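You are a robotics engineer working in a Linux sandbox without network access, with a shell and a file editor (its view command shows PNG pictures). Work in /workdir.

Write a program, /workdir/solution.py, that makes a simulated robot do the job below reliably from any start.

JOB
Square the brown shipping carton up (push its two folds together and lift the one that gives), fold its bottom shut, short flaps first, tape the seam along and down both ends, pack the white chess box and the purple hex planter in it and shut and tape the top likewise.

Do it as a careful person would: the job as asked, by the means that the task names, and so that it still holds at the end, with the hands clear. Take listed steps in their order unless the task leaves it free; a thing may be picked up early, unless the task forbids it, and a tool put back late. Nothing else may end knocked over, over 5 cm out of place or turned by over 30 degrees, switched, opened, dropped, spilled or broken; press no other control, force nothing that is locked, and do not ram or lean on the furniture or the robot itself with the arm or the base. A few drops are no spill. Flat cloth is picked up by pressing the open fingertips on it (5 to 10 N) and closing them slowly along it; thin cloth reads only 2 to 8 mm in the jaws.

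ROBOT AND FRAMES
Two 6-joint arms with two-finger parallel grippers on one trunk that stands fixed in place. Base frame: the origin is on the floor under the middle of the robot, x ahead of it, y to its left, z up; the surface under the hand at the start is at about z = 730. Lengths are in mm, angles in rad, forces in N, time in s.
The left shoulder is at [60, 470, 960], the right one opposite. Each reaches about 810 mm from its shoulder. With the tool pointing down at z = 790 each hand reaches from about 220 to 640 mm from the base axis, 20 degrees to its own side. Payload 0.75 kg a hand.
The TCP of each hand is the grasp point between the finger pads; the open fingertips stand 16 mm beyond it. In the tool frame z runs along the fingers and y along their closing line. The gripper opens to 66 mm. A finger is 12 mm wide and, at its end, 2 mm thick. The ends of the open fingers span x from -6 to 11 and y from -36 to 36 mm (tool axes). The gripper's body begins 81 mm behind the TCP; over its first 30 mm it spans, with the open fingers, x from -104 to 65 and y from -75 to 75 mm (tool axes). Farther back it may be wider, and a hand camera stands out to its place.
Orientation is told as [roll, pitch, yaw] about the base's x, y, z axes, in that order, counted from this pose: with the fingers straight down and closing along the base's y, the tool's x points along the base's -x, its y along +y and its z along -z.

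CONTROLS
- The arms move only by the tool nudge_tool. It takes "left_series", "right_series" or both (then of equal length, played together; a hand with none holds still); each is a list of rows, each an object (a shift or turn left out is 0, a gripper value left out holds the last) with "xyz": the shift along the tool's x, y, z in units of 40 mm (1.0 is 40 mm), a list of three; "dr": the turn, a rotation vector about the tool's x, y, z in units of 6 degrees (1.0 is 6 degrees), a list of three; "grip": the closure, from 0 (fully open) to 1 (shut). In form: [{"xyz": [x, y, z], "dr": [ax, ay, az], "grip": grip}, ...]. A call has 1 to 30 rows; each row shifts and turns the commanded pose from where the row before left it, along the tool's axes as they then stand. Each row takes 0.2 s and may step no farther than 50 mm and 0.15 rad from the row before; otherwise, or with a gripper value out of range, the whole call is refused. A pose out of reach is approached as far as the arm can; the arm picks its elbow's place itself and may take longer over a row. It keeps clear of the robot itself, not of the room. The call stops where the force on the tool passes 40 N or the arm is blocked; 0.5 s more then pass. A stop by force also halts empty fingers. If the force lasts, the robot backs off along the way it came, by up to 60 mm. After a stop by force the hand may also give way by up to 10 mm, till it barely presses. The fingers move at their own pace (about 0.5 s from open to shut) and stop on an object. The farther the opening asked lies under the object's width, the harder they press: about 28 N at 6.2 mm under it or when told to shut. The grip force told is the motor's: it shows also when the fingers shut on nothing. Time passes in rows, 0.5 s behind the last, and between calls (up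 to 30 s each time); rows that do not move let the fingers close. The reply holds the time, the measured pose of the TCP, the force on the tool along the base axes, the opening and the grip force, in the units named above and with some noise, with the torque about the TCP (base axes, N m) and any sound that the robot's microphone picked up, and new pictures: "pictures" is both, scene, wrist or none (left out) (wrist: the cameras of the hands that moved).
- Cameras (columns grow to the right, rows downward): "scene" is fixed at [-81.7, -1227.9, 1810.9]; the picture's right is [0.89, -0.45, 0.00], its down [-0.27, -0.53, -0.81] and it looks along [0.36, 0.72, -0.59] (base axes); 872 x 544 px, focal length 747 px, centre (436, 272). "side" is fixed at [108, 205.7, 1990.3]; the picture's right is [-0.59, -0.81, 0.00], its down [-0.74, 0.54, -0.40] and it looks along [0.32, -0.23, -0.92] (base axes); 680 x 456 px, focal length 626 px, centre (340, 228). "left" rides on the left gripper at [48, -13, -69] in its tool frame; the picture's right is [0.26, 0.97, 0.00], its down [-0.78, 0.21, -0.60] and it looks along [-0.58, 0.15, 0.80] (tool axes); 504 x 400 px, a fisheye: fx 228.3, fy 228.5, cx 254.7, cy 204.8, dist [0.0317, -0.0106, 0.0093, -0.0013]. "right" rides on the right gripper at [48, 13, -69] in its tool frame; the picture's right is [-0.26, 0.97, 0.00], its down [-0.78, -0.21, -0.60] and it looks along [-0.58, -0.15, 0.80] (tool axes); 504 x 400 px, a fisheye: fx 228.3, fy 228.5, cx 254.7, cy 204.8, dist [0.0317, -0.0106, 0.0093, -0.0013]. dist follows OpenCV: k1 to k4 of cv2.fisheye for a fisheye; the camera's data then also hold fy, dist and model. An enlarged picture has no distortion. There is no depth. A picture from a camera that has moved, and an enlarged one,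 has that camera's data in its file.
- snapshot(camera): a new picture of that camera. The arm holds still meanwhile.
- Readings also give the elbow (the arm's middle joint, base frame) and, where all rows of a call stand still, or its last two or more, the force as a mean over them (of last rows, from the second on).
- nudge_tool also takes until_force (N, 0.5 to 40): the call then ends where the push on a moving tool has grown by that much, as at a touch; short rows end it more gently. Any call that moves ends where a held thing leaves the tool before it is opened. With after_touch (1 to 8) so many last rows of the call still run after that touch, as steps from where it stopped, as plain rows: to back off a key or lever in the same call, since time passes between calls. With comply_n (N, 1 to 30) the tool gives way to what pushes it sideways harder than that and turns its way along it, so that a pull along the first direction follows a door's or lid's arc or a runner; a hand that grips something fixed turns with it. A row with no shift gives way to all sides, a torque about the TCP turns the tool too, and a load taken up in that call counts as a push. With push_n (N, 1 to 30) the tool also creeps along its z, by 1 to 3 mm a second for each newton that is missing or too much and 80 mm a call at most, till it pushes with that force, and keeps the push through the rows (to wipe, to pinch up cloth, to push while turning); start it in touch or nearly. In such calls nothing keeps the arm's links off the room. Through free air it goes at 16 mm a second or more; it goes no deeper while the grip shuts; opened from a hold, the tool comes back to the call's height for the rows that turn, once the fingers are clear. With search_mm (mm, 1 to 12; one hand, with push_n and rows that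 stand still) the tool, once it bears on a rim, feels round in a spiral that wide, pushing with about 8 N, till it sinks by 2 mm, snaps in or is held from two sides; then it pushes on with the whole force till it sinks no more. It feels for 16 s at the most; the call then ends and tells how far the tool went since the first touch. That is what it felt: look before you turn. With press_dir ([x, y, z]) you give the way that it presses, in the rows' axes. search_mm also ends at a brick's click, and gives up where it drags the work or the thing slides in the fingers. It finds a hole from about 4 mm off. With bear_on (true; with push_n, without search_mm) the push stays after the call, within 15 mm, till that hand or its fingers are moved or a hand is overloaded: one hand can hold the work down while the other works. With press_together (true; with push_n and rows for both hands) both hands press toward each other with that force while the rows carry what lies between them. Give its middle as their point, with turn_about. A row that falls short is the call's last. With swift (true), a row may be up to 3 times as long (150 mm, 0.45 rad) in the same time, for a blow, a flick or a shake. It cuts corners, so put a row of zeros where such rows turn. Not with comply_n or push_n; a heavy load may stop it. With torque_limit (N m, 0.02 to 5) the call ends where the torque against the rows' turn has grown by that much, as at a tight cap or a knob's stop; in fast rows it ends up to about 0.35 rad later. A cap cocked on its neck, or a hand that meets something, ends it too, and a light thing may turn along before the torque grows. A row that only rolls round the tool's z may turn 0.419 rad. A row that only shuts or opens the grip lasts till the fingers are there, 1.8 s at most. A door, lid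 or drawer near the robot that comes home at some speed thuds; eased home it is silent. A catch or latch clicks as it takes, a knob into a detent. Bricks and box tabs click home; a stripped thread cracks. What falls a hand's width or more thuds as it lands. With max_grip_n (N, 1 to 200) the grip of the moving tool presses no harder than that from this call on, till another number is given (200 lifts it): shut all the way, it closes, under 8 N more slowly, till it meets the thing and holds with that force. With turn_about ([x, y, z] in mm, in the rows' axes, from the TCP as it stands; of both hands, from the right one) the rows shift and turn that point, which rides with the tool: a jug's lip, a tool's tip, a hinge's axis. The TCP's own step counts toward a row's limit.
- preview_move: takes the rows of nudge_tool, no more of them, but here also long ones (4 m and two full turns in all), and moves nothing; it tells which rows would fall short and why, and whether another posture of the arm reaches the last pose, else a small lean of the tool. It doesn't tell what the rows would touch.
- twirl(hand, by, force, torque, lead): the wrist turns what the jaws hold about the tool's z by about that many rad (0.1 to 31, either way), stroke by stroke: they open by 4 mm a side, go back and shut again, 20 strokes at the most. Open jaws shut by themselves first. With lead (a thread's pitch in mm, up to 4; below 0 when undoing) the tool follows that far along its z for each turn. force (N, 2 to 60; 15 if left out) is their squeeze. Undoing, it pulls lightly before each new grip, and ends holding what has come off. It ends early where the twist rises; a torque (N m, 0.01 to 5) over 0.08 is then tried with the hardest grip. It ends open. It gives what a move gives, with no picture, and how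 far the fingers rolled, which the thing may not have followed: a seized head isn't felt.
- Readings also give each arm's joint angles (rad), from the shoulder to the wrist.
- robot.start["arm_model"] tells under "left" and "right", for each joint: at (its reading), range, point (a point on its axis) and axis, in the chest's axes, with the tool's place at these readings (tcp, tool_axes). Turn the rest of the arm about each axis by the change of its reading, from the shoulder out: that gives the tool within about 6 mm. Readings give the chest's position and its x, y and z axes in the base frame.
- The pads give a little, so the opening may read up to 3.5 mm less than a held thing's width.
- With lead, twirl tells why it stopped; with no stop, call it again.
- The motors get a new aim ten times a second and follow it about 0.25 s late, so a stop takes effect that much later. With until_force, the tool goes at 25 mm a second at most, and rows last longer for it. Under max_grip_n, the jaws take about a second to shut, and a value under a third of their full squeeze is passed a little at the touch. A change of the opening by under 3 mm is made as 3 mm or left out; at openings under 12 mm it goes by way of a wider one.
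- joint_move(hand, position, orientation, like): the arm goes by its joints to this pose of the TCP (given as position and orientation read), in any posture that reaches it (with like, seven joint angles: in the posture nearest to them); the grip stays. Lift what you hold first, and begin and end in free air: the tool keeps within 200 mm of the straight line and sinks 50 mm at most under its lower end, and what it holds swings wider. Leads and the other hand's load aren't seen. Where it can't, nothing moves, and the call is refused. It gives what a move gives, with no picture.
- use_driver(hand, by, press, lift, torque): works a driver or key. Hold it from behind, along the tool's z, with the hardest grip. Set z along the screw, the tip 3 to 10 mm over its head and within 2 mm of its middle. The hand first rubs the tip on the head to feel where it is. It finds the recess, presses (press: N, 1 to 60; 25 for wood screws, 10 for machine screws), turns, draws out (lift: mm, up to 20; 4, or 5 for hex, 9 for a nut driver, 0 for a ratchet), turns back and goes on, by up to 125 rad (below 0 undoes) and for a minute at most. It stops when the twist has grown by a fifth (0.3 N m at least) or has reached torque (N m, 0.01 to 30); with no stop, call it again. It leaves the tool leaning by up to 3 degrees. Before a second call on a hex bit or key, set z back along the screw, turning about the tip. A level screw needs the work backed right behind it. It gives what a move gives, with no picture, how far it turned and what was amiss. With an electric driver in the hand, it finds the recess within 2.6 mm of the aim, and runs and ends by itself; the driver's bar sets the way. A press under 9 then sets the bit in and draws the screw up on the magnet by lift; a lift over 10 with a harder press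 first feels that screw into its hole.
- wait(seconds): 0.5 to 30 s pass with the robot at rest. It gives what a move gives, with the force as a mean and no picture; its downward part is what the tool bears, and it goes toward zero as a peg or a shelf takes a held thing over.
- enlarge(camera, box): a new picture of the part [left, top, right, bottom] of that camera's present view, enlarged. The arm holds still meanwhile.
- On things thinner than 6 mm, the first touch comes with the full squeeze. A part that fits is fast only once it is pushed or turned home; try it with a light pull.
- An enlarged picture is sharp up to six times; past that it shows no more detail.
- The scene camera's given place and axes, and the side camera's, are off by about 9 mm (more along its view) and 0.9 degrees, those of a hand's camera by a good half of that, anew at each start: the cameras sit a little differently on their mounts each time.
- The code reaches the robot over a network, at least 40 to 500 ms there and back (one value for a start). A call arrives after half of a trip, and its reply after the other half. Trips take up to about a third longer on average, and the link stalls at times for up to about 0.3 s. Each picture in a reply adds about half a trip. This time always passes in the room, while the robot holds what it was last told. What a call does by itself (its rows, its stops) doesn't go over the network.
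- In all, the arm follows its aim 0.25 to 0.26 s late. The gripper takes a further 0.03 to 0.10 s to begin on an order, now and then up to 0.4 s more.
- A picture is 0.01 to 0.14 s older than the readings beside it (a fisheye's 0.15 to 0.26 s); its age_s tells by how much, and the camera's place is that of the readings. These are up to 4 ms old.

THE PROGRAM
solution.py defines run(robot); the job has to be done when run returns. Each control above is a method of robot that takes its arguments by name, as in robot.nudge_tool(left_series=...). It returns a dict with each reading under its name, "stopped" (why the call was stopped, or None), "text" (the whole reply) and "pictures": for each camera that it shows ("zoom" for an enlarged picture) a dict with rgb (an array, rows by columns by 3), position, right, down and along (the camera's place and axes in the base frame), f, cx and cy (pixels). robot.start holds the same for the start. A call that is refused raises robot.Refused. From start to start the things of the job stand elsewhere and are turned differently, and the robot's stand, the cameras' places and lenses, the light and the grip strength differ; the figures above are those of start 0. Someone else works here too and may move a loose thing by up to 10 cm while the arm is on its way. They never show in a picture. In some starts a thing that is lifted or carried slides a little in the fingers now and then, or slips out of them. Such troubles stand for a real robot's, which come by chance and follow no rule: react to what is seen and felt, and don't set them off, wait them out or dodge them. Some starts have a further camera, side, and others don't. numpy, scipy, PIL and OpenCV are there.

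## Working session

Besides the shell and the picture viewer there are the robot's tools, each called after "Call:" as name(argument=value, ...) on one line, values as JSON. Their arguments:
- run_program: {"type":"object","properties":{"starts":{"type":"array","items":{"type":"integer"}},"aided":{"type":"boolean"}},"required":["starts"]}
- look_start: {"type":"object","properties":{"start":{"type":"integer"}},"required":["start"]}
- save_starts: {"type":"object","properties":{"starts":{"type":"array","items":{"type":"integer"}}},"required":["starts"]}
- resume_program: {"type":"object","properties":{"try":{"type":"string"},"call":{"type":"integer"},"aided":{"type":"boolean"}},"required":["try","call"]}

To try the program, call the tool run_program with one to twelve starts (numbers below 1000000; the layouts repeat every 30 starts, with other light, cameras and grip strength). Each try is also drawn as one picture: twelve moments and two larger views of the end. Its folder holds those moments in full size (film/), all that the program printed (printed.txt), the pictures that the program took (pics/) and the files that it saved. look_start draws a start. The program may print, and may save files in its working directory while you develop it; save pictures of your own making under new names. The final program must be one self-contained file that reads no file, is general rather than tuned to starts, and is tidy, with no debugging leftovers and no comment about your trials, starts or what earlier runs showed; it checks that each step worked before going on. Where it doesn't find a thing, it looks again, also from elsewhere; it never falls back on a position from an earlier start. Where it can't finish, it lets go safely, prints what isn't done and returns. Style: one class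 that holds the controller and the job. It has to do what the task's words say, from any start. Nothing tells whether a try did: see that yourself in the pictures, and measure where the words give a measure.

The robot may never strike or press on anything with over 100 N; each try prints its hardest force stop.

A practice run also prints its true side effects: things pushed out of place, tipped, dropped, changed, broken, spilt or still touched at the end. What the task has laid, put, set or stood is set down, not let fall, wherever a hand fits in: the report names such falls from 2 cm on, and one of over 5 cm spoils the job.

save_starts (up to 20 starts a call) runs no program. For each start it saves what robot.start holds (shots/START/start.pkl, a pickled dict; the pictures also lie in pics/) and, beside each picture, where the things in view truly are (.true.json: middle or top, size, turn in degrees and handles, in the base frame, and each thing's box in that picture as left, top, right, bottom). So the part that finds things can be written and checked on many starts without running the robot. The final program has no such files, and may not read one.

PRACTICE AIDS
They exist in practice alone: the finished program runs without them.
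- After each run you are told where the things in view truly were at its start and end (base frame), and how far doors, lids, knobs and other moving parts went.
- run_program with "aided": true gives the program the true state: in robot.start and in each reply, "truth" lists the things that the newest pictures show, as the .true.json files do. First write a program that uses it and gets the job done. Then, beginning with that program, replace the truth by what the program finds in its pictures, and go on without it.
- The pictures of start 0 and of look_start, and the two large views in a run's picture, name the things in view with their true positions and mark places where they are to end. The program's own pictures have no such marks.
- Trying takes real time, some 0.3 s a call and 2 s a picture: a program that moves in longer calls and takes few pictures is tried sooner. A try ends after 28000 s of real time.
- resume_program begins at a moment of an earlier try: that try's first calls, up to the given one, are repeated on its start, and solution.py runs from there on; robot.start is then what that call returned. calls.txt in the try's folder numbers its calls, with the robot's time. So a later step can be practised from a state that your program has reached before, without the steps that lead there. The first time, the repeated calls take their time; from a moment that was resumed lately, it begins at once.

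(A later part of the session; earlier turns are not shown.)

```bash
cd /workdir; cat src/20_see.py src/25_shapes.py
```

```text
    # ------------------------------------------------------------------ the cameras

    FIELD = 1.1  # radius of a fisheye's picture, in focal lengths
    CELL = 4.0
    MOUNT = {"left": (vec(47.8, -12.8, -69.4), spin((-0.545, -0.4195, 1.262))),
             "right": (vec(47.8, 12.8, -69.4), spin((-0.449, -0.5824, 1.759)))}
    FINGER = solid([(-1.35, -0.2, 15), (8.8, -0.2, 15), (-1.35, 1.4, 15), (8.4, 1.4, 15), (-15.1, 3.4, -25),
                    (19, 3.4, -25), (16.8, 17.8, -25), (-11, 17.8, -25)], 4.0, -20)
    KNUCKLE = solid([(-15, 3, -24), (20, 3, -24), (17, 18, -22), (-30, 5, -64), (26, 3, -60), (-12, 18, -22),
                     (21, 38, -32), (21, 47, -48), (22, 47, -75), (-22, 47, -75), (-24, 4, -75), (22, 4, -75)])
    RAIL = Part(block(48, 170, 40), vec(0, 0, -91), np.eye(3), None)
    CARD, WHITE, PURPLE = vec(1, -0.5, -0.5), vec(0.9, -0.4, 0), vec(0.2, -0.4, 0.2)
    BLUE, ORANGE, BLACK = vec(-0.4, 0, 0.4), vec(0.5, 0, -0.5), vec(-0.15, -0.15, -0.15)

    @staticmethod
    def project(view, d):
        """Pixels of points given in the camera's axes."""
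        radius = np.hypot(d[..., 0], d[..., 1]) + 1e-9
        angle = np.arctan2(radius, d[..., 2])
        return view.centre + view.focal * d[..., :2] * (np.interp(angle, *view.lens) / radius)[..., None]

    @staticmethod
    def pick(image, pixels):
        """Values of an image between its pixels."""
        flat = pixels.reshape(-1, 2).astype(np.float32)
        padded = np.resize(flat, (len(flat) // 256 + 1, 256, 2))
        values = cv2.remap(image, padded, None, cv2.INTER_LINEAR, borderMode=cv2.BORDER_CONSTANT)
        return values.reshape(-1, *image.shape[2:])[:len(flat)].reshape(*pixels.shape[:-1], *image.shape[2:])

    def camera(self, hand, q, errors=None):
        """Where a hand's camera truly is, and its axes, at these readings of the joints."""
        errors = self.errors[hand] if errors is None else errors
        p, R = self.forward(hand, q + errors[:6])
        eye, axes = self.mount(hand, errors[6:])
        return p + R @ eye, R @ axes

    def mount(self, hand, errors):
        eye, axes = self.MOUNT[hand]
        return eye + errors[:3], spin(errors[3:]) @ axes

    def fingers(self, width, body):
        return [Part(body, Y * side * width / 2, np.diag([1.0, side, 1.0]), self.BLACK) for side in (1, -1)]

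    def develop(self, hand, picture):
        """A hand's picture as log colours, with its lens and the readings that belong to it."""
        angles = np.linspace(0, np.pi, 1200)
        bent = angles * (1 + sum(k * np.minimum(angles, 1.3) ** (2 * i + 2) for i, k in enumerate(picture["dist"])))
        view = SimpleNamespace(hand=hand, q=self.angles(hand), width=self.width(hand), lens=(angles, bent),
                               focal=vec(picture["f"], picture["fy"]), centre=vec(picture["cx"], picture["cy"]) - 0.5)
        view.colour = np.log(cv2.GaussianBlur(np.asarray(picture["rgb"], np.float32), (0, 0), 0.6) + 20)
        own, other = (self.balls(h, self.true_angles(h), with_load=False) for h in (hand, HANDS[hand == "left"]))
        view.arms = [np.concatenate([a[-4:], b]) for a, b in zip(own, other)]
        self.mask(view)
        return view

    def mask(self, view, hand_hides=True):
        """Marks where the picture shows the room, and not the lens's rim or the robot."""
        rows, columns = view.colour.shape[:2]
        d = (np.stack(np.meshgrid(np.arange(1.5, columns, 4), np.arange(1.5, rows, 4)), -1) - view.centre) / view.focal
        radius = np.linalg.norm(d, axis=-1, keepdims=True) + 1e-9
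        angle = np.interp(radius, *view.lens[::-1])
        eye, axes = self.mount(view.hand, self.errors[view.hand][6:])
        rays = np.concatenate([d / radius * np.sin(angle), np.cos(angle)], -1) @ axes.T
        clear = radius[..., 0] < self.FIELD
        if hand_hides:
            for part in [self.RAIL, *self.fingers(view.width, self.FINGER), *self.fingers(view.width, self.KNUCKLE)]:
                clear &= np.isinf(self.depths(eye, rays, part))
            place, turned = self.camera(view.hand, view.q)
            sights = (view.arms[0] - place) @ turned @ axes.T
            clear &= (rays @ sights.T < np.sqrt(np.abs((sights ** 2).sum(1) - view.arms[1] ** 2))).all(-1)
        view.clear = cv2.erode(cv2.resize(np.float32(clear), (columns, rows)), np.ones((3, 3), np.uint8), borderValue=0)

    def peek(self, hand, target, side=Z, distance=270):
        """A picture of a place from about that side of it, taken from a free pose near the hand's present one."""
        eye, axes = self.MOUNT[hand]
        sight, options = frame(axes[:, 2] - 0.3 * axes[:, 1], Y), []
        for _ in range(700):
            back = unit(unit(side) + self.dice.normal(size=3) * self.dice.uniform(0, 0.5))
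            R = frame(-back, self.dice.normal(size=3)) @ sight.T
            farther = self.dice.uniform(0, 90)
            q = self.joints(hand, target + back * (distance + farther) - R @ eye, R)
            if q is not None and self.spare(hand, q) > 0.15:
                options.append((900 * norm(back - unit(side)) + 1.5 * farther
                                + norm((q - self.true_angles(hand)) * self.EFFORT), q))
        for _, q in sorted(options, key=lambda option: option[0]):
            if self.clearance(hand, q) > 35:
                self.travel(hand, Way(*self.forward(hand, q)))
                break
        return self.look(hand)

    def look(self, hand):
        """A picture from a hand, taken once the arm has come to rest."""
        self.call("wait", seconds=0.5)
        return self.develop(hand, self.call("snapshot", camera=hand)["pictures"][hand])

    @staticmethod
    def depths(eye, directions, part):
        """How many lengths of each direction away from the eye the part is met."""
        normals = part.body.faces[:, :3] @ part.R.T
        heights = normals @ (eye - part.p) + part.body.faces[:, 3]
        slopes = directions @ normals.T + 1e-12
        enter = np.where(slopes < 0, -heights / slopes, 0).max(-1)
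        leave = np.where(slopes > 0, -heights / slopes, np.inf).min(-1)
        return np.where(enter < leave, enter, np.inf)

    def outline(self, view, camera, parts):
        """The visible points on the parts' contours, with their pixels and the way outward there."""
        eye, axes = camera
        found = []
        for index, (body, p, R, _) in enumerate(parts):
            local_eye = (eye - p) @ R
            facing = body.sides[..., :3] @ local_eye + body.sides[..., 3] > 0
            rim = facing[:, 0] != facing[:, 1]
            points, tangents = body.points[rim], body.tangents[rim]
            outward = np.cross(tangents, points - local_eye)
            outward *= (np.sign((outward * body.sides[rim, :, :3].sum(1)).sum(1))
                        / (np.linalg.norm(outward, axis=1) + 1e-9))[:, None]
            found.append((np.full(len(points), index), points, p + points @ R.T - eye, tangents @ R.T, outward @ R.T))
        owner, local, sight, tangent, outward = map(np.concatenate, zip(*found))
        pixel = self.project(view, sight @ axes)
        along = self.project(view, (sight + tangent) @ axes) - pixel
        across = along[:, ::-1] * vec(1, -1) / (np.linalg.norm(along, axis=1)[:, None] + 1e-9)
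        across *= np.sign(((self.project(view, (sight + outward) @ axes) - pixel) * across).sum(1))[:, None]
        distance = np.linalg.norm(sight, axis=1)
        near, far = (vec([self.depths(eye, sight + outward * gap, part) for part in parts]) for gap in (0.2, 2.5))
        keep = (near.min(0) > 1 - 1.5 / distance) & (far.min(0) > 1 + 4 / distance)
        keep &= self.pick(view.clear, pixel) > 0.99
        tints = vec([part.tint for part in parts])
        inner = np.isfinite(far.min(0)) & (tints[far.argmin(0)] == tints[owner]).all(1)
        return SimpleNamespace(owner=owner[keep], local=local[keep], pixel=pixel[keep], across=across[keep],
                               tint=tints[owner[keep]], inner=inner[keep])

    def match(self, view, camera, parts, reach):
        """Adds to the outline how far outward, within reach, the picture shows an edge, and how clearly."""
        rim = self.outline(view, camera, parts)
        blur = 2 + reach // 8
        steps = np.arange(-reach - blur, reach + blur + 1.0)
        pixels = rim.pixel[:, None] + rim.across[:, None] * steps[:, None]
        weights = np.where(rim.inner[:, None], 1 / 3, rim.tint)
        profile, clear = (self.pick(view.colour, pixels) * weights[:, None]).sum(2), self.pick(view.clear, pixels)
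        span = 2 * reach + 1
        contrast = sum(profile[:, blur - k:blur - k + span] - profile[:, blur + k:blur + k + span]
                       for k in range(1, blur + 1)) / blur
        contrast = np.where(rim.inner[:, None], np.abs(contrast), contrast)
        contrast *= np.minimum(clear[:, :span], clear[:, -span:]) > 0.99
        peak = np.zeros_like(contrast)
        peak[:, 1:-1] = contrast[:, 1:-1] * (contrast[:, 1:-1] >= np.maximum(contrast[:, :-2], contrast[:, 2:]))
        best = np.argmax(np.sqrt(np.maximum(peak, 0)) / (1 + (steps[blur:-blur] / reach) ** 2), 1).clip(1, span - 2)
        before, at, after = (contrast[np.arange(len(best)), best + k] for k in (-1, 0, 1))
        rim.offset = best - reach + np.clip((after - before) / (2 * (2 * at - before - after) + 1e-9), -0.5, 0.5)
        strength = peak[np.arange(len(best)), best]
        rim.trust = np.where(rim.inner, 0.4 * np.clip(strength / 0.1 - 0.4, 0, 1), np.clip(strength / 0.15 - 0.4, 0, 1))
        return rim

    def fit(self, views, stage, guess, spread, reaches=(24, 16, 10, 6, 4, 3)):
        """The parameters at which stage, which gives a camera and parts for each view, best meets the edges."""
        x = vec(guess)
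        for reach in reaches:
            rims = [self.match(view, *shown, reach) for view, shown in zip(views, stage(x))]

            def misses(values):
                out = []
                for view, rim, ((eye, axes), parts) in zip(views, rims, stage(values)):
                    p, R = (vec([part[k] for part in parts])[rim.owner] for k in (1, 2))
                    pixel = self.project(view, (p + np.einsum("nij,nj->ni", R, rim.local) - eye) @ axes)
                    out.append(((pixel - rim.pixel) * rim.across).sum(1) - rim.offset)
                return np.concatenate(out)

            miss, trust = misses(x), np.concatenate([rim.trust for rim in rims])
            slopes = np.column_stack([(misses(x + 0.01 * step) - miss) / 0.01 for step in np.diag(spread)])
            change, away = np.zeros(len(x)), (x - guess) / spread
            for scale in np.geomspace(reach, 0.6 + reach / 8, 6):
                weight = trust / (1 + ((miss + slopes @ change) / scale) ** 2) ** 2 / (1.2 + reach / 8) ** 2
                information = slopes.T @ (slopes * weight[:, None]) + np.eye(len(x))
                change = -np.linalg.solve(information, slopes.T @ (weight * miss) + away)
            x = x + change * spread
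        met = (np.abs(miss + slopes @ change) < 2) & (trust > 0.2)
        outer = ~np.concatenate([rim.inner for rim in rims])
        seen_in = np.repeat(np.arange(len(views)), [len(rim.inner) for rim in rims])
        hits, tries = (np.bincount(seen_in[chosen], minlength=len(views)) for chosen in (met & outer, outer))
        return SimpleNamespace(x=x, doubt=np.sqrt(np.diag(np.linalg.inv(information))) * spread, count=met.sum(),
                               share=hits.sum() / max(tries.sum(), 1), shares=(hits + 8) / (tries + 8))

    def colours(self, views, points):
        """The log colours, less the table's, that the views show at these points; near and steep ones count most."""
        total, weights = 0, 1e-9
        for view in views:
            eye, axes = self.camera(view.hand, view.q)
            pixels, sight = self.project(view, (points - eye) @ axes), eye - points
            weight = (self.pick(view.clear, pixels) > 0.99) * (300 * sight[..., 2] / (sight ** 2).sum(-1)) ** 4
            total = total + (self.pick(view.colour, pixels) - self.tone[view.hand]) * weight[..., None]
            weights = weights + weight
        return total / weights[..., None], weights > 0.01

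    def grid(self, height):
        x, y = np.meshgrid(np.arange(160, 900, self.CELL), np.arange(-800, 480, self.CELL), indexing="ij")
        return np.stack([x, y, np.full_like(x, TABLE + height)], -1)

    def learn_tone(self, hand, views):
        """Notes the colour in which a hand's camera shows the table."""
        colours, seen = self.colours(views, self.grid(0)[15:95, 30:270])
        colours = colours[seen] + self.tone[hand]
        greenness = colours @ vec(-1, 1, 0)
        self.tone[hand] = np.median(colours[greenness >= np.percentile(greenness, 60)], 0)

    def find_patch(self, points, likeness, length, width):
        """Where a rectangle fills a map of likeness (-1 to 1) best, how it is turned, and how well it fills it."""
        reach = np.hypot(length, width) / 2 + 25
        x, y = np.meshgrid(*[np.arange(-(reach // self.CELL), reach // self.CELL + 1) * self.CELL] * 2, indexing="ij")
        found = []
        for yaw in range(0, 180, 5):
            beyond = np.maximum(np.abs(x * cos(yaw) + y * sin(yaw)) - length / 2,
                                np.abs(y * cos(yaw) - x * sin(yaw)) - width / 2)
            inside, ring = beyond < 0, (beyond > 4) & (beyond < 24)
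            scores = cv2.filter2D(np.float32(likeness), -1, np.float32(0.6 * inside / inside.sum() - 0.4 * ring / ring.sum()),
                                  borderType=cv2.BORDER_CONSTANT)
            found.append((scores.max(), yaw, points.reshape(-1, 3)[scores.argmax()]))
        score, yaw, p = max(found, key=lambda f: f[0])
        return p, yaw, score

    # ------------------------------------------------------------------ the things

    LENGTH, WIDTH, FLAP, PLY = 210.0, 140.0, 72.0, 3.8
    WALLS = {WIDTH: block(WIDTH + 2, 93.2, PLY), LENGTH: block(LENGTH + 2, 101, PLY)}
    FLAPS = {WIDTH: block(WIDTH - 4.5, FLAP, PLY), LENGTH: block(LENGTH - 4.5, FLAP, PLY)}
    ROLLER, ROLLER_RADIUS = vec(104.5, -57.5, 29), 13.0
    SHAPES = {
        "chess box": [Part(block(120.5, 52.5, 37), Z * 18.5, np.eye(3), WHITE),
                      Part(block(35, 51, 1), vec(-42.5, 0, 37.5), np.eye(3), BLACK)],
        "planter": [Part(solid([toward(60 * k) * r + Z * z for k in range(6) for r, z in ((20, -21), (26.5, 21))], 6.0),
                         Z * 21, np.eye(3), PURPLE)],
        "tape gun": [Part(prism(53.7, 52, 24), Z * 29, np.eye(3), ORANGE), Part(prism(32.7, 2, 16), Z * 56, np.eye(3), BLUE),
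                     Part(block(132, 22.5, 28), vec(-123, -25.6, 28.5), np.eye(3), BLUE),
                     Part(prism(13.5, 53, 8), ROLLER, np.eye(3), BLACK)]}

    def hinges(self, carton):
        """For each wall its middle, the way outward, its length and half its height."""
        u, v, w = carton.R.T
        d, n = u * cos(carton.angle) + w * sin(carton.angle), w * cos(carton.angle) - u * sin(carton.angle)
        return [(carton.p + shift + out * self.PLY / 2, out, length, half) for shift, out, length, half in (
            (-u * self.LENGTH / 2, n, self.WIDTH, 46.6), (u * self.LENGTH / 2, -n, self.WIDTH, 46.6),
            (-d * self.WIDTH / 2, -w, self.LENGTH, 50.5), (d * self.WIDTH / 2, w, self.LENGTH, 50.5))]

    def panels(self, carton):
        v, parts = carton.R[:, 1], []
        for (middle, out, length, half), folded in zip(self.hinges(carton), np.transpose(carton.flaps)):
            along = np.cross(v, out)
            parts.append(Part(self.WALLS[length], middle, np.column_stack([along, v, out]), self.CARD))
            for end, angle in zip((-v, v), folded):
                reach, face = end * cos(angle) - out * sin(angle), out * cos(angle) + end * sin(angle)
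                parts.append(Part(self.FLAPS[length], middle + end * half + reach * self.FLAP / 2,
                                  np.column_stack([along, reach, face]), self.CARD))
        return parts

    def placed(self, name, p, R):
        return [part._replace(p=p + R @ part.p, R=R @ part.R) for part in self.SHAPES[name]]

    # What each thing is first found by: a patch's colour, its middle in the thing's axes, and its size.
    MARKS = {"carton": ((0.46, 0.08, -0.1), (0, 0, 10), (350, 245)),
             "chess box": ((0.68, 0.5, 0.58), (18, 0, 34), (88, 54)),
             "planter": ((-1.2, -1.9, -1.0), (0, 0, 28), (50, 50)),
             "tape gun": ((-0.35, -0.1, 0.4), (-120, -28, 40), (130, 28))}

    def spot(self, name, views, near=None):
        """The rough places (x, y, yaw) in which a thing may lie, going by the patch of its colour."""
        colour, middle, size = map(vec, self.MARKS[name])
        points = self.grid(middle[2])
        colours, seen = self.colours(views, points)
        metric = np.eye(3) - 0.65 / 3
        likeness = np.clip(3 - 5 * np.linalg.norm((colours - colour) @ metric, axis=-1) / norm(colour @ metric), -1, 1)
        if near is not None:
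            seen &= np.linalg.norm((points - near)[..., :2], axis=-1) < 170 + size[0]
        p, yaw, score = self.find_patch(points, likeness * seen, *size)
        yaws = (yaw, yaw + 20, yaw + 40) if name == "planter" else (yaw, yaw + 180)
        return [vec(*(p - turn(Z, a) @ middle)[:2], a) for a in yaws if score > 0.3]

    def locate(self, name, views, near=None):
        """Notes where a thing stands on the table; tells whether the pictures show it."""
        cameras = [self.camera(view.hand, view.q) for view in views]

        def stage(x):
            parts = self.placed(name, vec(x[0], x[1], TABLE), turn(Z, x[2]))
            return [(camera, parts) for camera in cameras]

        found = max((self.fit(views, stage, guess, vec(12, 12, 12), (12, 8, 5, 3))
                     for guess in self.spot(name, views, near)), key=lambda f: f.count, default=None)
        if found is None or found.share < 0.55 or found.count < 15:
            return False
        x, y, yaw = found.x
        if name == "planter" and name in self.places:
            yaw -= 60 * round((yaw - heading(self.places[name].R[:, 0])) / 60)
        self.note(name, vec(x, y, TABLE), turn(Z, yaw))
        return True

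    def note(self, name, p, R):
        self.places[name], self.things[name] = Way(p, R), self.placed(name, p, R)

    def find(self, name, hand):
        """Looks for a thing where it was last seen, then from other sides, then all over the table."""
        views = []
        if name in self.places:
            last = self.places[name].p * LEVEL + Z * (TABLE + 20)
            home = unit((self.SHOULDER[hand] - last) * LEVEL)
            for bearing, distance in ((0, 230), (-70, 300), (70, 300)):
                views.append(self.peek(hand, last, Z + 0.4 * turn(Z, bearing) @ home, distance))
                if self.locate(name, views, last):
                    return
        if not self.locate(name, self.survey()):
            raise Unfinished(f"the {name} isn't to be seen")

    def rested(self, carton, height=0.0):
        """The carton let down on the table."""
        lowest = min(part.p[2] - np.abs(part.R[2]) @ part.body.half for part in self.panels(carton))
        return carton._replace(p=carton.p + Z * (TABLE + height - lowest))

    def note_carton(self, carton):
        self.carton, self.things["carton"] = carton, self.panels(carton)

    def fit_carton(self, views, guess, angle=0.01, flaps=0.01, reaches=(24, 16, 10, 6, 4, 3)):
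        """The carton as the views show it; angle and flaps tell how far these may differ from the guess."""
        cameras = [self.camera(view.hand, view.q) for view in views]

        def made(x):
            return self.rested(Carton(guess.p + x[:3], turn(Z, x[3]) @ guess.R, guess.angle + x[4],
                                      guess.flaps + x[5:].reshape(2, 4)), x[2])

        def stage(x):
            parts = self.panels(made(x))
            return [(camera, parts) for camera in cameras]

        spread = np.concatenate([(25, 25, 1, 10, angle), np.broadcast_to(flaps, (2, 4)).ravel()])
        found = self.fit(views, stage, np.zeros(13), spread, reaches)
        found.carton = made(found.x)
        return found
```

```bash
cd /workdir; cat src/30_survey.py src/40_carry.py
```

```text
    # ------------------------------------------------------------------ the survey

    # Joint angles from which the hands look at the table; they differ enough to tell each joint's error.
    SURVEY = {"left": ((0.96, 0.35, 1.45, -0.64, 1.35, -1.7), (0.86, 0.92, 0.8, -0.08, 0.64, -2.09),
                       (1.3, 0.97, 0.86, -1.24, 0.52, -2.5), (1.27, 0.4, 1.76, -1.21, 0.99, -0.37),
                       (1.27, 0.48, 1.44, 0.44, 0.75, 0.81), (0.75, 0.97, 0.7, 0.83, 1.63, 0.13),
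                       (0.61, 0.78, 1.24, 1.18, 1.41, -0.17)),
              "right": ((0.72, 0.89, 0.81, -0.12, 1.36, 2.46), (1.21, 0.01, 2.11, -0.23, 1.37, 0.42),
                        (0.98, 0.11, 2.55, -2.64, 0.78, -1.41), (1.06, 0.84, 1.16, -1.08, 1.62, -1.55),
                        (0.08, 0, 2.31, -0.38, 0.43, -1.54), (-0.02, 0, 2.03, -0.74, 0.66, -2.12),
                        (-0.13, 0.54, 1.63, 0.82, 1.87, -0.18))}
    ERROR_SPREAD = vec(0.02, 0.02, 0.02, 0.05, 0.05, 0.035, 7, 7, 7, 0.01, 0.01, 0.01)
    FLAT_MIDDLE = TABLE + 6.3

    def park(self, hand):
        self.travel(hand, Way(self.SHOULDER[hand] + vec(270, 0, 90), DOWN, 0))

    def survey(self):
        views = []
        self.park("right")
        for hand in HANDS:
            for q in self.SURVEY[hand]:
                self.travel(hand, Way(*self.forward(hand, vec(q) + self.errors[hand][:6]), 0))
                views.append(self.look(hand))
            self.park(hand)
        return views

    def flat(self, x, y, yaw):
        return Carton(vec(x, y, self.FLAT_MIDDLE), turn(Z, yaw), 2.0, np.zeros((2, 4)))

    def face_slots(self, views, place):
        """Turns a flat's place by half a turn where its dark slots lie on the other side of its middle."""
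        flat = self.flat(*place)
        slots = vec([[(side * 35 + x, y, 5) for x in range(-6, 7) for y in (-105, -90, -75, -60, 60, 75, 90, 105)]
                     for side in (-1, 1)])
        depth = np.zeros(2)
        for view in views:
            colours, seen = self.colours([view], flat.p + slots @ flat.R.T)
            light, seen = colours.mean(-1).reshape(2, 13, 8), seen.reshape(2, 13, 8).all(1)
            depth += ((light.max(1) - light.min(1)) * seen).sum(1)
        return place + vec(0, 0, 180 * (depth[1] > depth[0]))

    def calibrate(self, views):
        """Finds the errors of the joints' readings and of the cameras' mounts, and where the flat lies."""
        own = []
        for hand in HANDS:
            taken = [view for view in views if view.hand == hand]
            mean = SimpleNamespace(**vars(taken[0]))
            mean.colour = np.log(np.mean([np.exp(view.colour) for view in taken], 0))
            self.mask(mean, hand_hides=False)
            own.append(mean)
            self.errors[hand][6:] = self.fit(
                [mean], lambda x: [(self.mount(hand, x), self.fingers(mean.width, self.FINGER))], np.zeros(6),
                self.ERROR_SPREAD[6:], (32, 24, 16, 10, 6, 4)).x
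            for view in taken:
                self.mask(view)
            self.learn_tone(hand, taken)

        def stage(x):
            errors, panels = {"left": x[:12], "right": x[12:24]}, self.panels(self.flat(*x[24:]))
            return ([(self.camera(view.hand, view.q, errors[view.hand]), panels) for view in views]
                    + [(self.mount(view.hand, errors[view.hand][6:]), self.fingers(view.width, self.FINGER))
                       for view in own])

        places = self.spot("carton", views)
        if not places:
            raise Unfinished("the flat carton isn't to be seen")
        place = places[0]
        for reaches, slack in (((48, 40, 32, 24, 16, 10, 6), vec([1] * 6 + [0.1] * 6)), ((8, 6, 4, 3, 3), 1)):
            spread = np.concatenate([self.ERROR_SPREAD * slack, self.ERROR_SPREAD * slack, (40, 40, 15)])
            found = self.fit(views + own, stage, np.concatenate([*self.errors.values(), place]), spread, reaches)
            self.errors = {"left": found.x[:12], "right": found.x[12:24]}
            place = self.face_slots(views, found.x[24:])
        for hand in HANDS:
            self.goal[hand] = Way(*self.pose(hand))
        return self.flat(*place), found

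    def take_stock(self):
        """Looks the table over, calibrates the arms and finds the things."""
        self.anchor()
        self.things = {"back of the table": [Part(block(300, 540, 280), vec(785, -215, TABLE + 140), np.eye(3), None)],
                       "unseen things": [Part(block(900, 1800, 60), vec(450, 0, TABLE + 30), np.eye(3), None)]}
        for _ in range(3):
            views = self.survey()
            flat, found = self.calibrate(views)
            if found.share > 0.8 and found.shares.min() > 0.55:
                break
        else:
            raise Unfinished("the pictures of the flat carton don't agree")
        self.note_carton(flat)
        for name in self.SHAPES:
            if not self.locate(name, views):
                self.find(name, "left")
        del self.things["unseen things"]

    # ------------------------------------------------------------------ taking and carrying

    # The opening at which the fingers hold each thing, and how hard they may press it.
    HOLDS = {"chess box": (51, 18), "planter": (44, 12), "tape gun": (22, 200)}

    @staticmethod
    def holding(place, grip):
        """The hand's pose for a thing in this place; grip is that pose in the thing's axes."""
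        return Way(place.p + place.R @ grip.p, place.R @ grip.R)

    def holds(self, hand, name):
        return abs(self.width(hand) - self.HOLDS[name][0]) < 8

    def take(self, name, hand, grips, ahead):
        """Grasps a thing by the (cost, grip) that best suits it and the places that ahead lists for it."""
        for _ in range(6):
            place = self.places[name]
            plans = []
            for cost, grip in grips:
                way = self.holding(place, grip)
                plans += [(cost + more, [Way(way.p - way.R[:, 2] * 55, way.R, 0), way]
                           + [self.holding(later, grip) for later in places]) for more, places in ahead(place)]
            above, way, *later = self.choose(hand, plans, (name, "table", "carton"))
            grip = Way((way.p - place.p) @ place.R, place.R.T @ way.R)
            self.travel(hand, above)
            if not self.locate(name, [self.look(hand)], place.p):
                self.find(name, hand)
                continue
            now = self.holding(self.places[name], grip)
            if norm(now.p - way.p) > 15 or norm(twist(now.R.T @ way.R)) > 0.15:
                continue
            self.move(**{hand: Way(now.p - now.R[:, 2] * 36, now.R)})
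            self.settle(hand)
            if self.move(**{hand: now}, step=12):
                self.grip(hand, 1, self.HOLDS[name][1])
                if self.holds(hand, name):
                    self.bear(name, hand, grip)
                    return grip, later
            self.let_go(hand)
            self.find(name, hand)
        raise Unfinished(f"the {name} can't be grasped")

    def bear(self, name, hand, grip):
        """Notes that a thing now rides with a hand."""
        self.things.pop(name, None)
        balls = []
        for part in self.SHAPES[name]:
            half = part.body.half
            radius, count = np.sort(half)[1] + 3, int(np.ceil(half.max() / np.sort(half)[1]))
            along = part.R[:, half.argmax()] * max(half.max() - radius * 0.7, 0)
            balls += [(*((part.p + along * share - grip.p) @ grip.R), radius)
                      for share in (np.linspace(-1, 1, count) if count > 1 else [0])]
        self.held[hand] = vec(balls)

    def let_go(self, hand, back=55):
        self.grip(hand, 0)
        self.held[hand], self.load[hand], self.point[hand] = np.zeros((0, 4)), None, self.FINGERTIP
        self.move(**{hand: self.shifted(hand, -self.goal[hand].R[:, 2] * back)}, step=20)

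    def clear_table(self):
        """Moves the two things that are to be packed to either side of the room that the hands need."""
        names = sorted(("chess box", "planter"), key=lambda name: self.places[name].p[0])
        spots = dict(zip(names, (vec(290, 195, TABLE), vec(510, 195, TABLE))))
        if norm(self.places[names[1]].p - spots[names[0]]) < norm(self.places[names[0]].p - spots[names[1]]):
            names.reverse()
        for name, other in (names, names[::-1]):
            for _ in range(6):
                place = self.places[name]
                if norm(place.p - spots[name]) < 25 and (name == "planter" or abs(place.R[0, 0]) < 0.3):
                    break
                try:
                    self.shift(name, "left", spots[name], self.places[other].p)
                except Unfinished:
                    self.park("left")
                    self.shift(name, "right", spots[name], self.places[other].p)
                    self.park("right")
            else:
                raise Unfinished(f"the {name} can't be moved aside")

    def shift(self, name, hand, spot, obstacle):
        """Carries a thing to a spot close above the table; where that is out of reach, a little toward the middle."""
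        yaws, offsets = ((0, 180), (0, -30, 30)) if name == "chess box" else (range(0, 360, 60), (0,))
        grips = [(abs(tilt) + 3 * abs(lean) + abs(offset) / 2,
                  Way(vec(offset, 0, 29 + abs(lean) / 3), turn(Z, yaw) @ turn(Y, tilt) @ turn(X, lean) @ DOWN))
                 for yaw in yaws for offset in offsets for tilt in range(-48, 49, 12) for lean in range(-20, 21, 10)]

        def ahead(place):
            across = wrap(90 - heading(place.R[:, 0]), 180)
            turns = (across, across - 180 * np.sign(across)) if name == "chess box" else (0, -40, 40)
            nearer = place.p + 70 * unit(vec(400, 130, TABLE) - place.p)
            for cost, end, by in [(abs(by) / 10, spot, by) for by in turns] + [(300, nearer, 0)]:
                line = place.p + (end - place.p) * np.linspace(0, 1, 7)[:, None]
                lift = Z * (48 if np.linalg.norm(line[1:] - obstacle, axis=1).min() < 95 else 16)
                yield cost, [*(Way(p + lift, turn(Z, by * k / 6) @ place.R) for k, p in enumerate(line)),
                             Way(end + Z, turn(Z, by) @ place.R)]

        grip, ways = self.take(name, hand, grips, ahead)
        if self.move(**{hand: ways[:-1]}, step=25):
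            self.move(**{hand: ways[-1]}, step=10)
        p, R = self.pose(hand)
        self.note(name, (p - R @ grip.R.T @ grip.p) * LEVEL + Z * TABLE, turn(Z, heading(R @ grip.R[0])))
        self.let_go(hand)
        if not self.locate(name, [self.look(hand)], self.places[name].p):
            self.find(name, hand)
```

```bash
cd /workdir; cat src/50_flat.py src/60_flaps.py src/99_tail.py; cat dev/hook.py; cat tests/t.py; cat tools/build; cat tools/l
```

```text
    # ------------------------------------------------------------------ from flat to standing

    FLAT_PLACE, FLAT_HEADING = vec(412, -165, 0), -90.0

    def see_flat(self):
        views = []
        for side in (vec(-0.2, -0.3, 1), vec(-0.5, 0.2, 1), vec(0.2, -0.6, 1)):
            views.append(self.peek("right", self.carton.p, side, 320))
            found = self.fit_carton(views, self.carton)
            for place in self.spot("carton", views)[:int(found.share < 0.8)]:
                place[2] -= 180 * round((place[2] - heading(self.carton.R[:, 0])) / 180)
                found = self.fit_carton(views, self.flat(*place))
            if found.share > 0.8 and found.count > 50:
                return self.note_carton(found.carton)
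        raise Unfinished("the flat carton isn't to be seen")

    def pressing(self, hand, points):
        """The poses in which shut fingers, leaning no more than they must, pass through these points."""
        out = unit((np.mean(points, 0) - self.SHOULDER[hand]) * LEVEL)
        frames = [(tilt, frame(out * sin(tilt) - Z * cos(tilt), np.cross(Z, out))) for tilt in (12, 20, 28, 36, 44)]
        return self.choose(hand, [(tilt, [self.at_tip(p, R, 1) for p in points]) for tilt, R in frames])

    def slide_flat(self, spots, to, by):
        """Presses on the flat at spots (by hand, from its middle), and so moves it and turns it."""
        middle = self.carton.p * LEVEL + Z * (TABLE + 12)
        ways = {h: self.pressing(h, [middle + (to - middle) * LEVEL * share + turn(Z, by * share) @ spot
                                     for share in np.linspace(0, 1, 5)]) for h, spot in spots.items()}
        for h, (first, *_) in ways.items():
            self.travel(h, first._replace(p=first.p + Z * 35))
        if self.move(**{h: w[0]._replace(push=-Z * 9) for h, w in ways.items()}, step=12):
            self.move(**{h: [way._replace(push=-Z * 9) for way in w] for h, w in ways.items()}, step=16)
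        self.move(**{h: [self.shifted(h, Z * z) for z in (0, 2, 5, 10, 45)] for h in ways})
        self.note_carton(self.flat(*to[:2], heading(self.carton.R[:, 0]) + by))

    def arrange_flat(self):
        """Lays the flat between the hands, its bottom flaps toward the robot."""
        for _ in range(14):
            by, off = wrap(self.FLAT_HEADING - heading(self.carton.R[:, 0])), (self.carton.p - self.FLAT_PLACE) * LEVEL
            if abs(by) < 5 and abs(off[0]) < 15 and abs(off[1]) < 30:
                return
            if abs(by) < 5 or norm(off - Y * 40) > 70:
                self.slide_flat({"right": np.zeros(3)}, self.FLAT_PLACE + Y * 40 * (abs(by) >= 5), 0)
            else:
                stroke = by / np.ceil(abs(by) / 55)
                line = toward(90 - stroke / 2)
                self.slide_flat({"left": line * 100, "right": line * -80}, self.FLAT_PLACE + Y * 40 * (stroke != by), stroke)
                self.travel("left", Way(vec(400, 150, 920), DOWN))
            self.see_flat()
        raise Unfinished("the flat carton can't be laid straight")

    def see_carton(self, hand, sides, distance=300, angles=(), **freedom):
        """Looks at the carton from these sides, and from more till the pictures agree with one shape and place."""
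        views = [self.peek(hand, self.carton.p + Z * 30, side, distance) for side in sides]
        for bearing in (50, -50, 100, None):
            for angle in angles or [self.carton.angle]:
                found = self.fit_carton(views, self.carton._replace(angle=angle), **freedom)
                if found.share < 0.8:
                    found = self.fit_carton(views, found.carton, **freedom, reaches=(40, 32, 24, 16, 10, 6, 4, 3))
                if found.share > 0.75:
                    return self.note_carton(found.carton)
            if bearing is not None:
                views.append(self.peek(hand, self.carton.p + Z * 30, turn(Z, bearing) @ sides[0], distance + 50))
        raise Unfinished("the carton isn't as expected")

    def push_open(self, furthest, force):
        """Holds the left fold, pushes the right one toward it, and lifts that round till the walls are past square."""
        u, v, _ = self.carton.R.T
        start = self.carton.angle
        crease = (self.carton.p + u * (self.LENGTH - self.WIDTH * cos(start)) / 2) * LEVEL + Z * (TABLE + self.PLY)
        lean = u * sin(40) - Z * cos(40)
        stop = self.choose("left", [(0, [self.at_tip(crease - u * (self.LENGTH + gap) + Z * z, frame(lean, side * u), 1)
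                                         for gap, z in ((30, 30), (8, -2.5))]) for side in (1, -1)])
        R = frame(-u * sin(5) - Z * cos(5), -v)

        def arc(angle, push, radius=self.WIDTH, out=0):
            point = crease + (u * cos(angle) + Z * sin(angle)) * radius + u * out - Z * 4.7 * max(cos(angle), 0)
            return Way(point - R @ vec(-6, 0, 16), R, 1, -u * push)

        self.travel("left", stop[0])
        self.travel("right", arc(start, 0, out=20)._replace(p=arc(start, 0, out=20).p + Z * 30))
        self.move(left=stop[1]._replace(push=-Z * 10), right=arc(start, 0, out=20), step=10)
        self.settle("right", 1.0)
        self.move(right=[arc(start, 0, out=2), arc(start, force if start < 30 else 2, out=-8)], step=6)
        self.probe("pushed")
        crease = crease + u * np.clip((self.pose("right")[0] - arc(start, 0).p) @ u, -30, 0)
        plan = ((8, force, 140), (16, force, 140), (26, force * 0.8, 139), (36, force * 0.5, 138), (48, 2, 137),
                (62, 1.5, 136), (76, 1, 135), (90, 1, 135))
        self.move(right=[arc(*step) for step in plan[:3] if step[0] > start] or arc(start, 2), step=5)
        self.probe("lifted")
        self.move(right=[arc(*step) for step in plan[3:] if step[0] > start] or arc(start, 2), step=8)
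        self.probe("90")
        self.move(left=[self.shifted("left", by) for by in (Z * 12, Z * 50 - u * 60, Z * 130 - u * 150)], step=25)
        self.move(right=[arc(angle, 0, 135) for angle in np.linspace(100, furthest, 5)], step=10)
        self.probe("over")
        self.move(right=[*(arc(angle, 0, 139) for angle in np.linspace(furthest - 10, 92, 5)), arc(86, 0, 205)], step=14)
        self.note_carton(self.rested(self.carton._replace(p=crease - u * self.LENGTH / 2, angle=88.0)))

    def square(self):
        furthest = 143
        for force in (7, 10, 6, 12, 8):
            self.push_open(furthest, force)
            self.see_carton("right", [vec(-1, -0.2, 0.8), vec(-0.2, -0.6, 1)], angles=(88, 60, 2), angle=15)
            if self.carton.angle > 80:
                return
            if self.carton.angle < 10:
                self.note_carton(self.flat(*self.carton.p[:2], heading(self.carton.R[:, 0])))
                self.arrange_flat()
        raise Unfinished("the carton doesn't stay square")

    WORK_PLACE, WORK_HEADING = vec(350, -125, 0), -42.0

    def stand_up(self):
        """Pinches the upper wall through the near opening, and stands the tube on its far flaps."""
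        tube = self.carton
        u, v, _ = tube.R.T
        edge = self.hinges(tube)[3][0] - v * 120.5

        def hook(inward, height, tilt):
            along, up = v * cos(tilt) - Z * sin(tilt), v * sin(tilt) + Z * cos(tilt)
            return Way(edge + v * inward + Z * height - along * 16 + up * 33, frame(along, -up), 0)

        def raised(share, height):
            M = turn(Z, wrap(self.WORK_HEADING - heading(u)) * max(0, 2 * share - 1)) @ turn(-u, 90 * min(1, 2 * share))
            return self.rested(tube._replace(p=tube.p + (self.WORK_PLACE - tube.p) * share, R=M @ tube.R), height)

        grip = Way((edge + v * 72 - tube.p) @ tube.R, tube.R.T @ frame(v, -Z))
        self.travel("right", hook(-20, 60, 46))
        self.move(right=hook(-20, -22, 40), step=20)
        self.settle("right")
        self.move(right=[hook(10, -25, 34), hook(45, -26, 24), hook(80, -25, 14)], step=15)
        self.grip("right", 1)
        self.probe("pinched")
        self.move(right=[self.holding(raised(share, 26), grip) for share in np.linspace(0.1, 1, 19)], step=25)
        self.probe("raised")
        self.move(right=self.holding(raised(1, -1), grip), step=8)
        self.grip("right", 0.6)
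        self.move(right=self.shifted("right", Z * 120))
        self.note_carton(raised(1, 0))

    # ------------------------------------------------------------------ the flaps

    def upper_end(self):
        return int(self.carton.R[2, 1] > 0)

    def rim(self):
        """The middle of the standing carton's rim, and the ways along its seam (to the left) and across it."""
        along = self.carton.R[:, 0] * np.sign(self.carton.R[:, 0] @ toward(125))
        return self.carton.p + Z * 50.5, along, np.cross(along, Z)

    def expect(self, wall, angle):
        flaps = self.carton.flaps.copy()
        flaps[self.upper_end(), wall] = angle
        self.note_carton(self.carton._replace(flaps=flaps))

    def see_standing(self, hand="right", doubt=6):
        """Updates the standing carton's place, squareness and upper flaps."""
        _, along, across = self.rim()
        flaps = np.full((2, 4), 0.5)
        flaps[self.upper_end()] = doubt
        near = unit((self.SHOULDER[hand] - self.carton.p) * LEVEL)
        self.see_carton(hand, [Z + 0.7 * turn(Z, bearing) @ near for bearing in (-40, 50)], 290, angle=4, flaps=flaps)

    def fold(self, wall, path):
        """Runs a finger's back over a flap's edge and follows it inward.

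        The path gives that finger's tip: how far inward of and above the crease, its tilt, and the grip's closure.
        """
        middle, out, _, half = self.hinges(self.carton)[wall]
        crease = middle + Z * half - out * self.PLY / 2

        def way(inward, height, tilt, grip, side, skew):
            ahead = turn(Z, skew) @ out
            along, across = ahead * sin(tilt) - Z * cos(tilt), -ahead * cos(tilt) - Z * sin(tilt)
            return self.at_tip(crease - out * inward + Z * height - across * 33 * (1 - grip), frame(along, side * across), grip)

        skews = (0,) if wall < 2 else range(-45, 46, 15)
        ways = self.choose("right", [(abs(skew) / 3, [way(*step, side, skew) for step in path])
                                     for side in (1, -1) for skew in skews])
        self.travel("right", ways[0]._replace(p=ways[0].p + Z * 25))
        self.move(right=ways[0], step=15)
        self.settle("right")
        self.move(right=ways[1:], step=10)
        self.probe(f"folded {wall}")

    def fold_short_flap(self, wall):
        """Folds a short flap in and pinches it against its wall, so that it springs back no farther than level."""
        self.fold(wall, [(-48, 66, 45, 0), (-28, 53, 45, 0), (-8, 47, 45, 0), (16, 38, 45, 0), (36, 22, 38, 0),
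                         (45, 5, 22, 0), (40, -10, 8, 0), (32, -22, 0, 0), (20, -22, 0, 0.45), (8, -22, 0, 0.75),
                         (5, -22, 0, 1)])
        self.grip("right", 0.5)
        self.move(right=self.shifted("right", Z * 125))
        self.expect(wall, 88)

    def fold_long_flap(self, wall):
        self.fold(wall, [(-48, 66, 46, 0), (-28, 53, 46, 0), (-8, 47, 46, 0), (14, 38, 45, 0), (30, 24, 35, 0),
                         (43, 11, 25, 0), (48, 2, 18, 0)])
        inward = -self.hinges(self.carton)[wall][1]
        self.move(right=[self.shifted("right", by) for by in (Z * 28 - inward * 4, Z * 75 - inward * 18)], step=20)
        self.expect(wall, 43)

    def fold_flaps(self):
        _, along, across = self.rim()
        outward = [hinge[1] for hinge in self.hinges(self.carton)]
        for wall in sorted((0, 1), key=lambda wall: -outward[wall] @ along):
            self.fold_short_flap(wall)
            self.see_standing()
        self.mark("short")
        for wall in sorted((2, 3), key=lambda wall: outward[wall] @ across):
            self.fold_long_flap(wall)
            self.see_standing()

def run(robot):
    CartonPacker(robot).run()

# ---- development only
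import sys, os, json, pickle, time, copy, glob, traceback
sys.path.insert(0,'/workdir/dev')
import lib as L
from lib import I, log, A
np.set_printoptions(precision=2, suppress=True, linewidth=200)
def pack(o):
    if isinstance(o,tuple) and hasattr(o,'_fields'): return ('#'+type(o).__name__,[pack(x) for x in o])
    if isinstance(o,dict): return {k:pack(v) for k,v in o.items()}
    if isinstance(o,list): return [pack(x) for x in o]
    return copy.deepcopy(o)
def unpack(o):
    if isinstance(o,tuple) and len(o)==2 and isinstance(o[0],str) and o[0][0]=='#': return globals()[o[0][1:]](*map(unpack,o[1]))
    if isinstance(o,dict): return {k:unpack(v) for k,v in o.items()}
    if isinstance(o,list): return [unpack(x) for x in o]
    return o
class Dev(CartonPacker):
    SKIP=('robot','reading','truth','fresh','n','states','t0','tag')
    def __init__(s,robot):
        s.truth={}; s.fresh={}; s.n=0; s.states=[]; s.t0=time.time(); s.absorb(robot.start); s.tag=''
        CartonPacker.__init__(s,robot)
    def restore(s,run,tag=None):
        M=[m for f in glob.glob(f'/workdir/runs/{run}*/marks.pkl') for m in pickle.load(open(f,'rb')) if tag in (None,m[0])]
        t,clock,q,d=min(M,key=lambda m:abs(m[1]-s.reading['clock'])+20*norm(m[2]-np.r_[s.angles('left'),s.angles('right')]))
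        s.__dict__.update(unpack(d)); log('restored',t,round(clock-s.reading['clock'],1))
    def mark(s,tag):
        s.states.append((tag,s.reading['clock'],np.r_[s.angles('left'),s.angles('right')],pack({k:v for k,v in s.__dict__.items() if k not in s.SKIP})))
        pickle.dump(s.states,open('marks.pkl','wb')); log(f"[{s.n} t={s.reading['clock']:.1f}] ==== {tag} (real {time.time()-s.t0:.0f})")
    def absorb(s,r):
        if r.get('truth'):
            s.fresh={L.short(t['name']):t for t in r['truth']}; s.truth.update(s.fresh)
    def call(s,name,**k):
        s.n+=1; r=CartonPacker.call(s,name,**k); s.absorb(r)
        for l in r.get('text','').split('\n'):
            if (l.startswith('heard') and 'rip' not in l) or 'out of reach' in l or 'fell short' in l: log('   ',l[:150],f"t={s.reading['clock']:.1f}")
        if r.get('stopped'): log(f"    STOP t={s.reading['clock']:.1f}",r['stopped'][:110])
        if r.get('pictures'):
            with open('shots.txt','a') as f: print(json.dumps({'n':s.n,'clock':s.reading['clock'],'cams':list(r['pictures']),'pose':{h:[s.reading[h+k] for k in ('_position','_orientation','_width')] for h in HANDS},'q':{h:s.angles(h) for h in HANDS},'errors':s.errors,'truth':r.get('truth')},default=lambda a:np.asarray(a).tolist()),file=f)
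        return r
    def box(s): return L.true_box(s.fresh)[:4]
    def theta(s): return L.true_box(s.fresh)[4]
    folds=L.Ctl.angles
    def st(s,tag='',hands=HANDS):
        out=f"[{s.n} t={s.reading['clock']:.1f}] {tag}"
        for h in hands: out+=f" |{h[0]} p{I(s.pose(h)[0])} lag{I(s.lag(h))} w{s.width(h):.0f}"
        log(out)
    def bs(s,tag,hands=HANDS):
        c,u,v,w=s.box(); s.st(f"{tag} {s.folds()} c{I(c)} u{I(u*100)} v{I(v*100)}",hands)
    FULL={'chess box':'white chess box','planter':'purple hex planter','tape gun':'blue tape gun'}
    off=np.zeros(3)
    def locate(s,name,views,near=None):
        ok=CartonPacker.locate(s,name,views,near); t=s.truth.get(s.FULL[name]); out=f'  locate {name[:5]} {ok}'
        if ok and t:
            P=s.places[name]; p=vec(t['centre'])+(turn(Z,t['yaw'])@vec(35.5,8.5,0) if name=='tape gun' else 0)
            out+=f" at{I(P.p[:2])} err{I((P.p-p-s.off)[:2])} {wrap(heading(P.R[:,0])-t['yaw']+30*(name=='planter'),60 if name=='planter' else 180):.0f}"
        log(out); return ok
    def fit_carton(s,views,guess,*a,**k):
        f=CartonPacker.fit_carton(s,views,guess,*a,**k); K=f.carton; out=f"  carton {f.share:.2f}/{f.count} at{I(K.p)} az{heading(K.R[:,0]):.0f} w{K.angle:.0f} {I(K.flaps[0])}{I(K.flaps[1])}"
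        if s.fresh:
            p,u,v,w=s.box(); out+=f" err{I(K.p-p-s.off)} {wrap(heading(K.R[:,0])-heading(u)):.1f} true {s.folds()}"+(f" tilt{np.degrees(np.arccos(np.abs(vec(u[2],v[2],w[2])).max())):.0f}" if np.abs(vec(u[2],v[2],w[2])).max()<.999 else '')
        log(out); return f
    def probe(s,tag,hand='right'):
        s.call('snapshot',camera='scene'); s.bs(tag)
    def take_stock(s):
        CartonPacker.take_stock(s); s.off=(s.carton.p-L.true_box(s.truth)[0])*LEVEL; log('offset',s.off)
START=int(__import__('re').findall(r'start(\d+)',os.getcwd()+' start0')[0])
def run(robot):
    s=Dev(robot)
    try: test(s)
    except Exception: log(''.join(l for l in traceback.format_exc().splitlines(1) if '~~' not in l and '^^' not in l)[-600:])
    log(f"[{s.n} t={s.reading['clock']:.1f}] end (real {time.time()-s.t0:.0f})")
def test(c):
    c.take_stock(); c.mark('surveyed')
    c.clear_table(); c.mark('cleared')
    c.travel("left", Way(vec(400, 150, 920), DOWN)); c.see_flat()
    c.arrange_flat(); c.mark('arranged')
    c.square(); c.mark('square')
    c.stand_up(); c.see_standing(); c.mark('standing')
    c.fold_flaps(); c.mark('folded')
#!/bin/bash
# build [test.py]: the final program, or with the development hook and a test
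cd /workdir
if [ -n "$1" ]; then cat $(ls src/*.py | grep -v 99_) dev/hook.py "$1" > solution.py; else cat src/*.py > solution.py; fi
python3 -c "import ast;ast.parse(open('solution.py').read())" && wc -l solution.py
#!/bin/bash
# short logs, from a mark on: l [mark] [run]
cd /workdir; tools/lgs $2 | awk -v m="==== $1" '/^#/{print; on=(m=="==== ")} index($0,m){on=1} /Error|Traceback|STOP/{if(!on)print} on&&!/^#/{print}' | sed 's/ u([-0-9,]*) v([-0-9,]*)//; s/ B\[[-0?]* [-0?]* [-0?]* [-0?]*\]//; s/ T\[[-0?]* [-0?]* [-0?]* [-0?]*\]//; s/([-012]*,[-012]*,[-012]*,[-012]*)//g' | grep -v "locate.*True" | cut -c1-200
```

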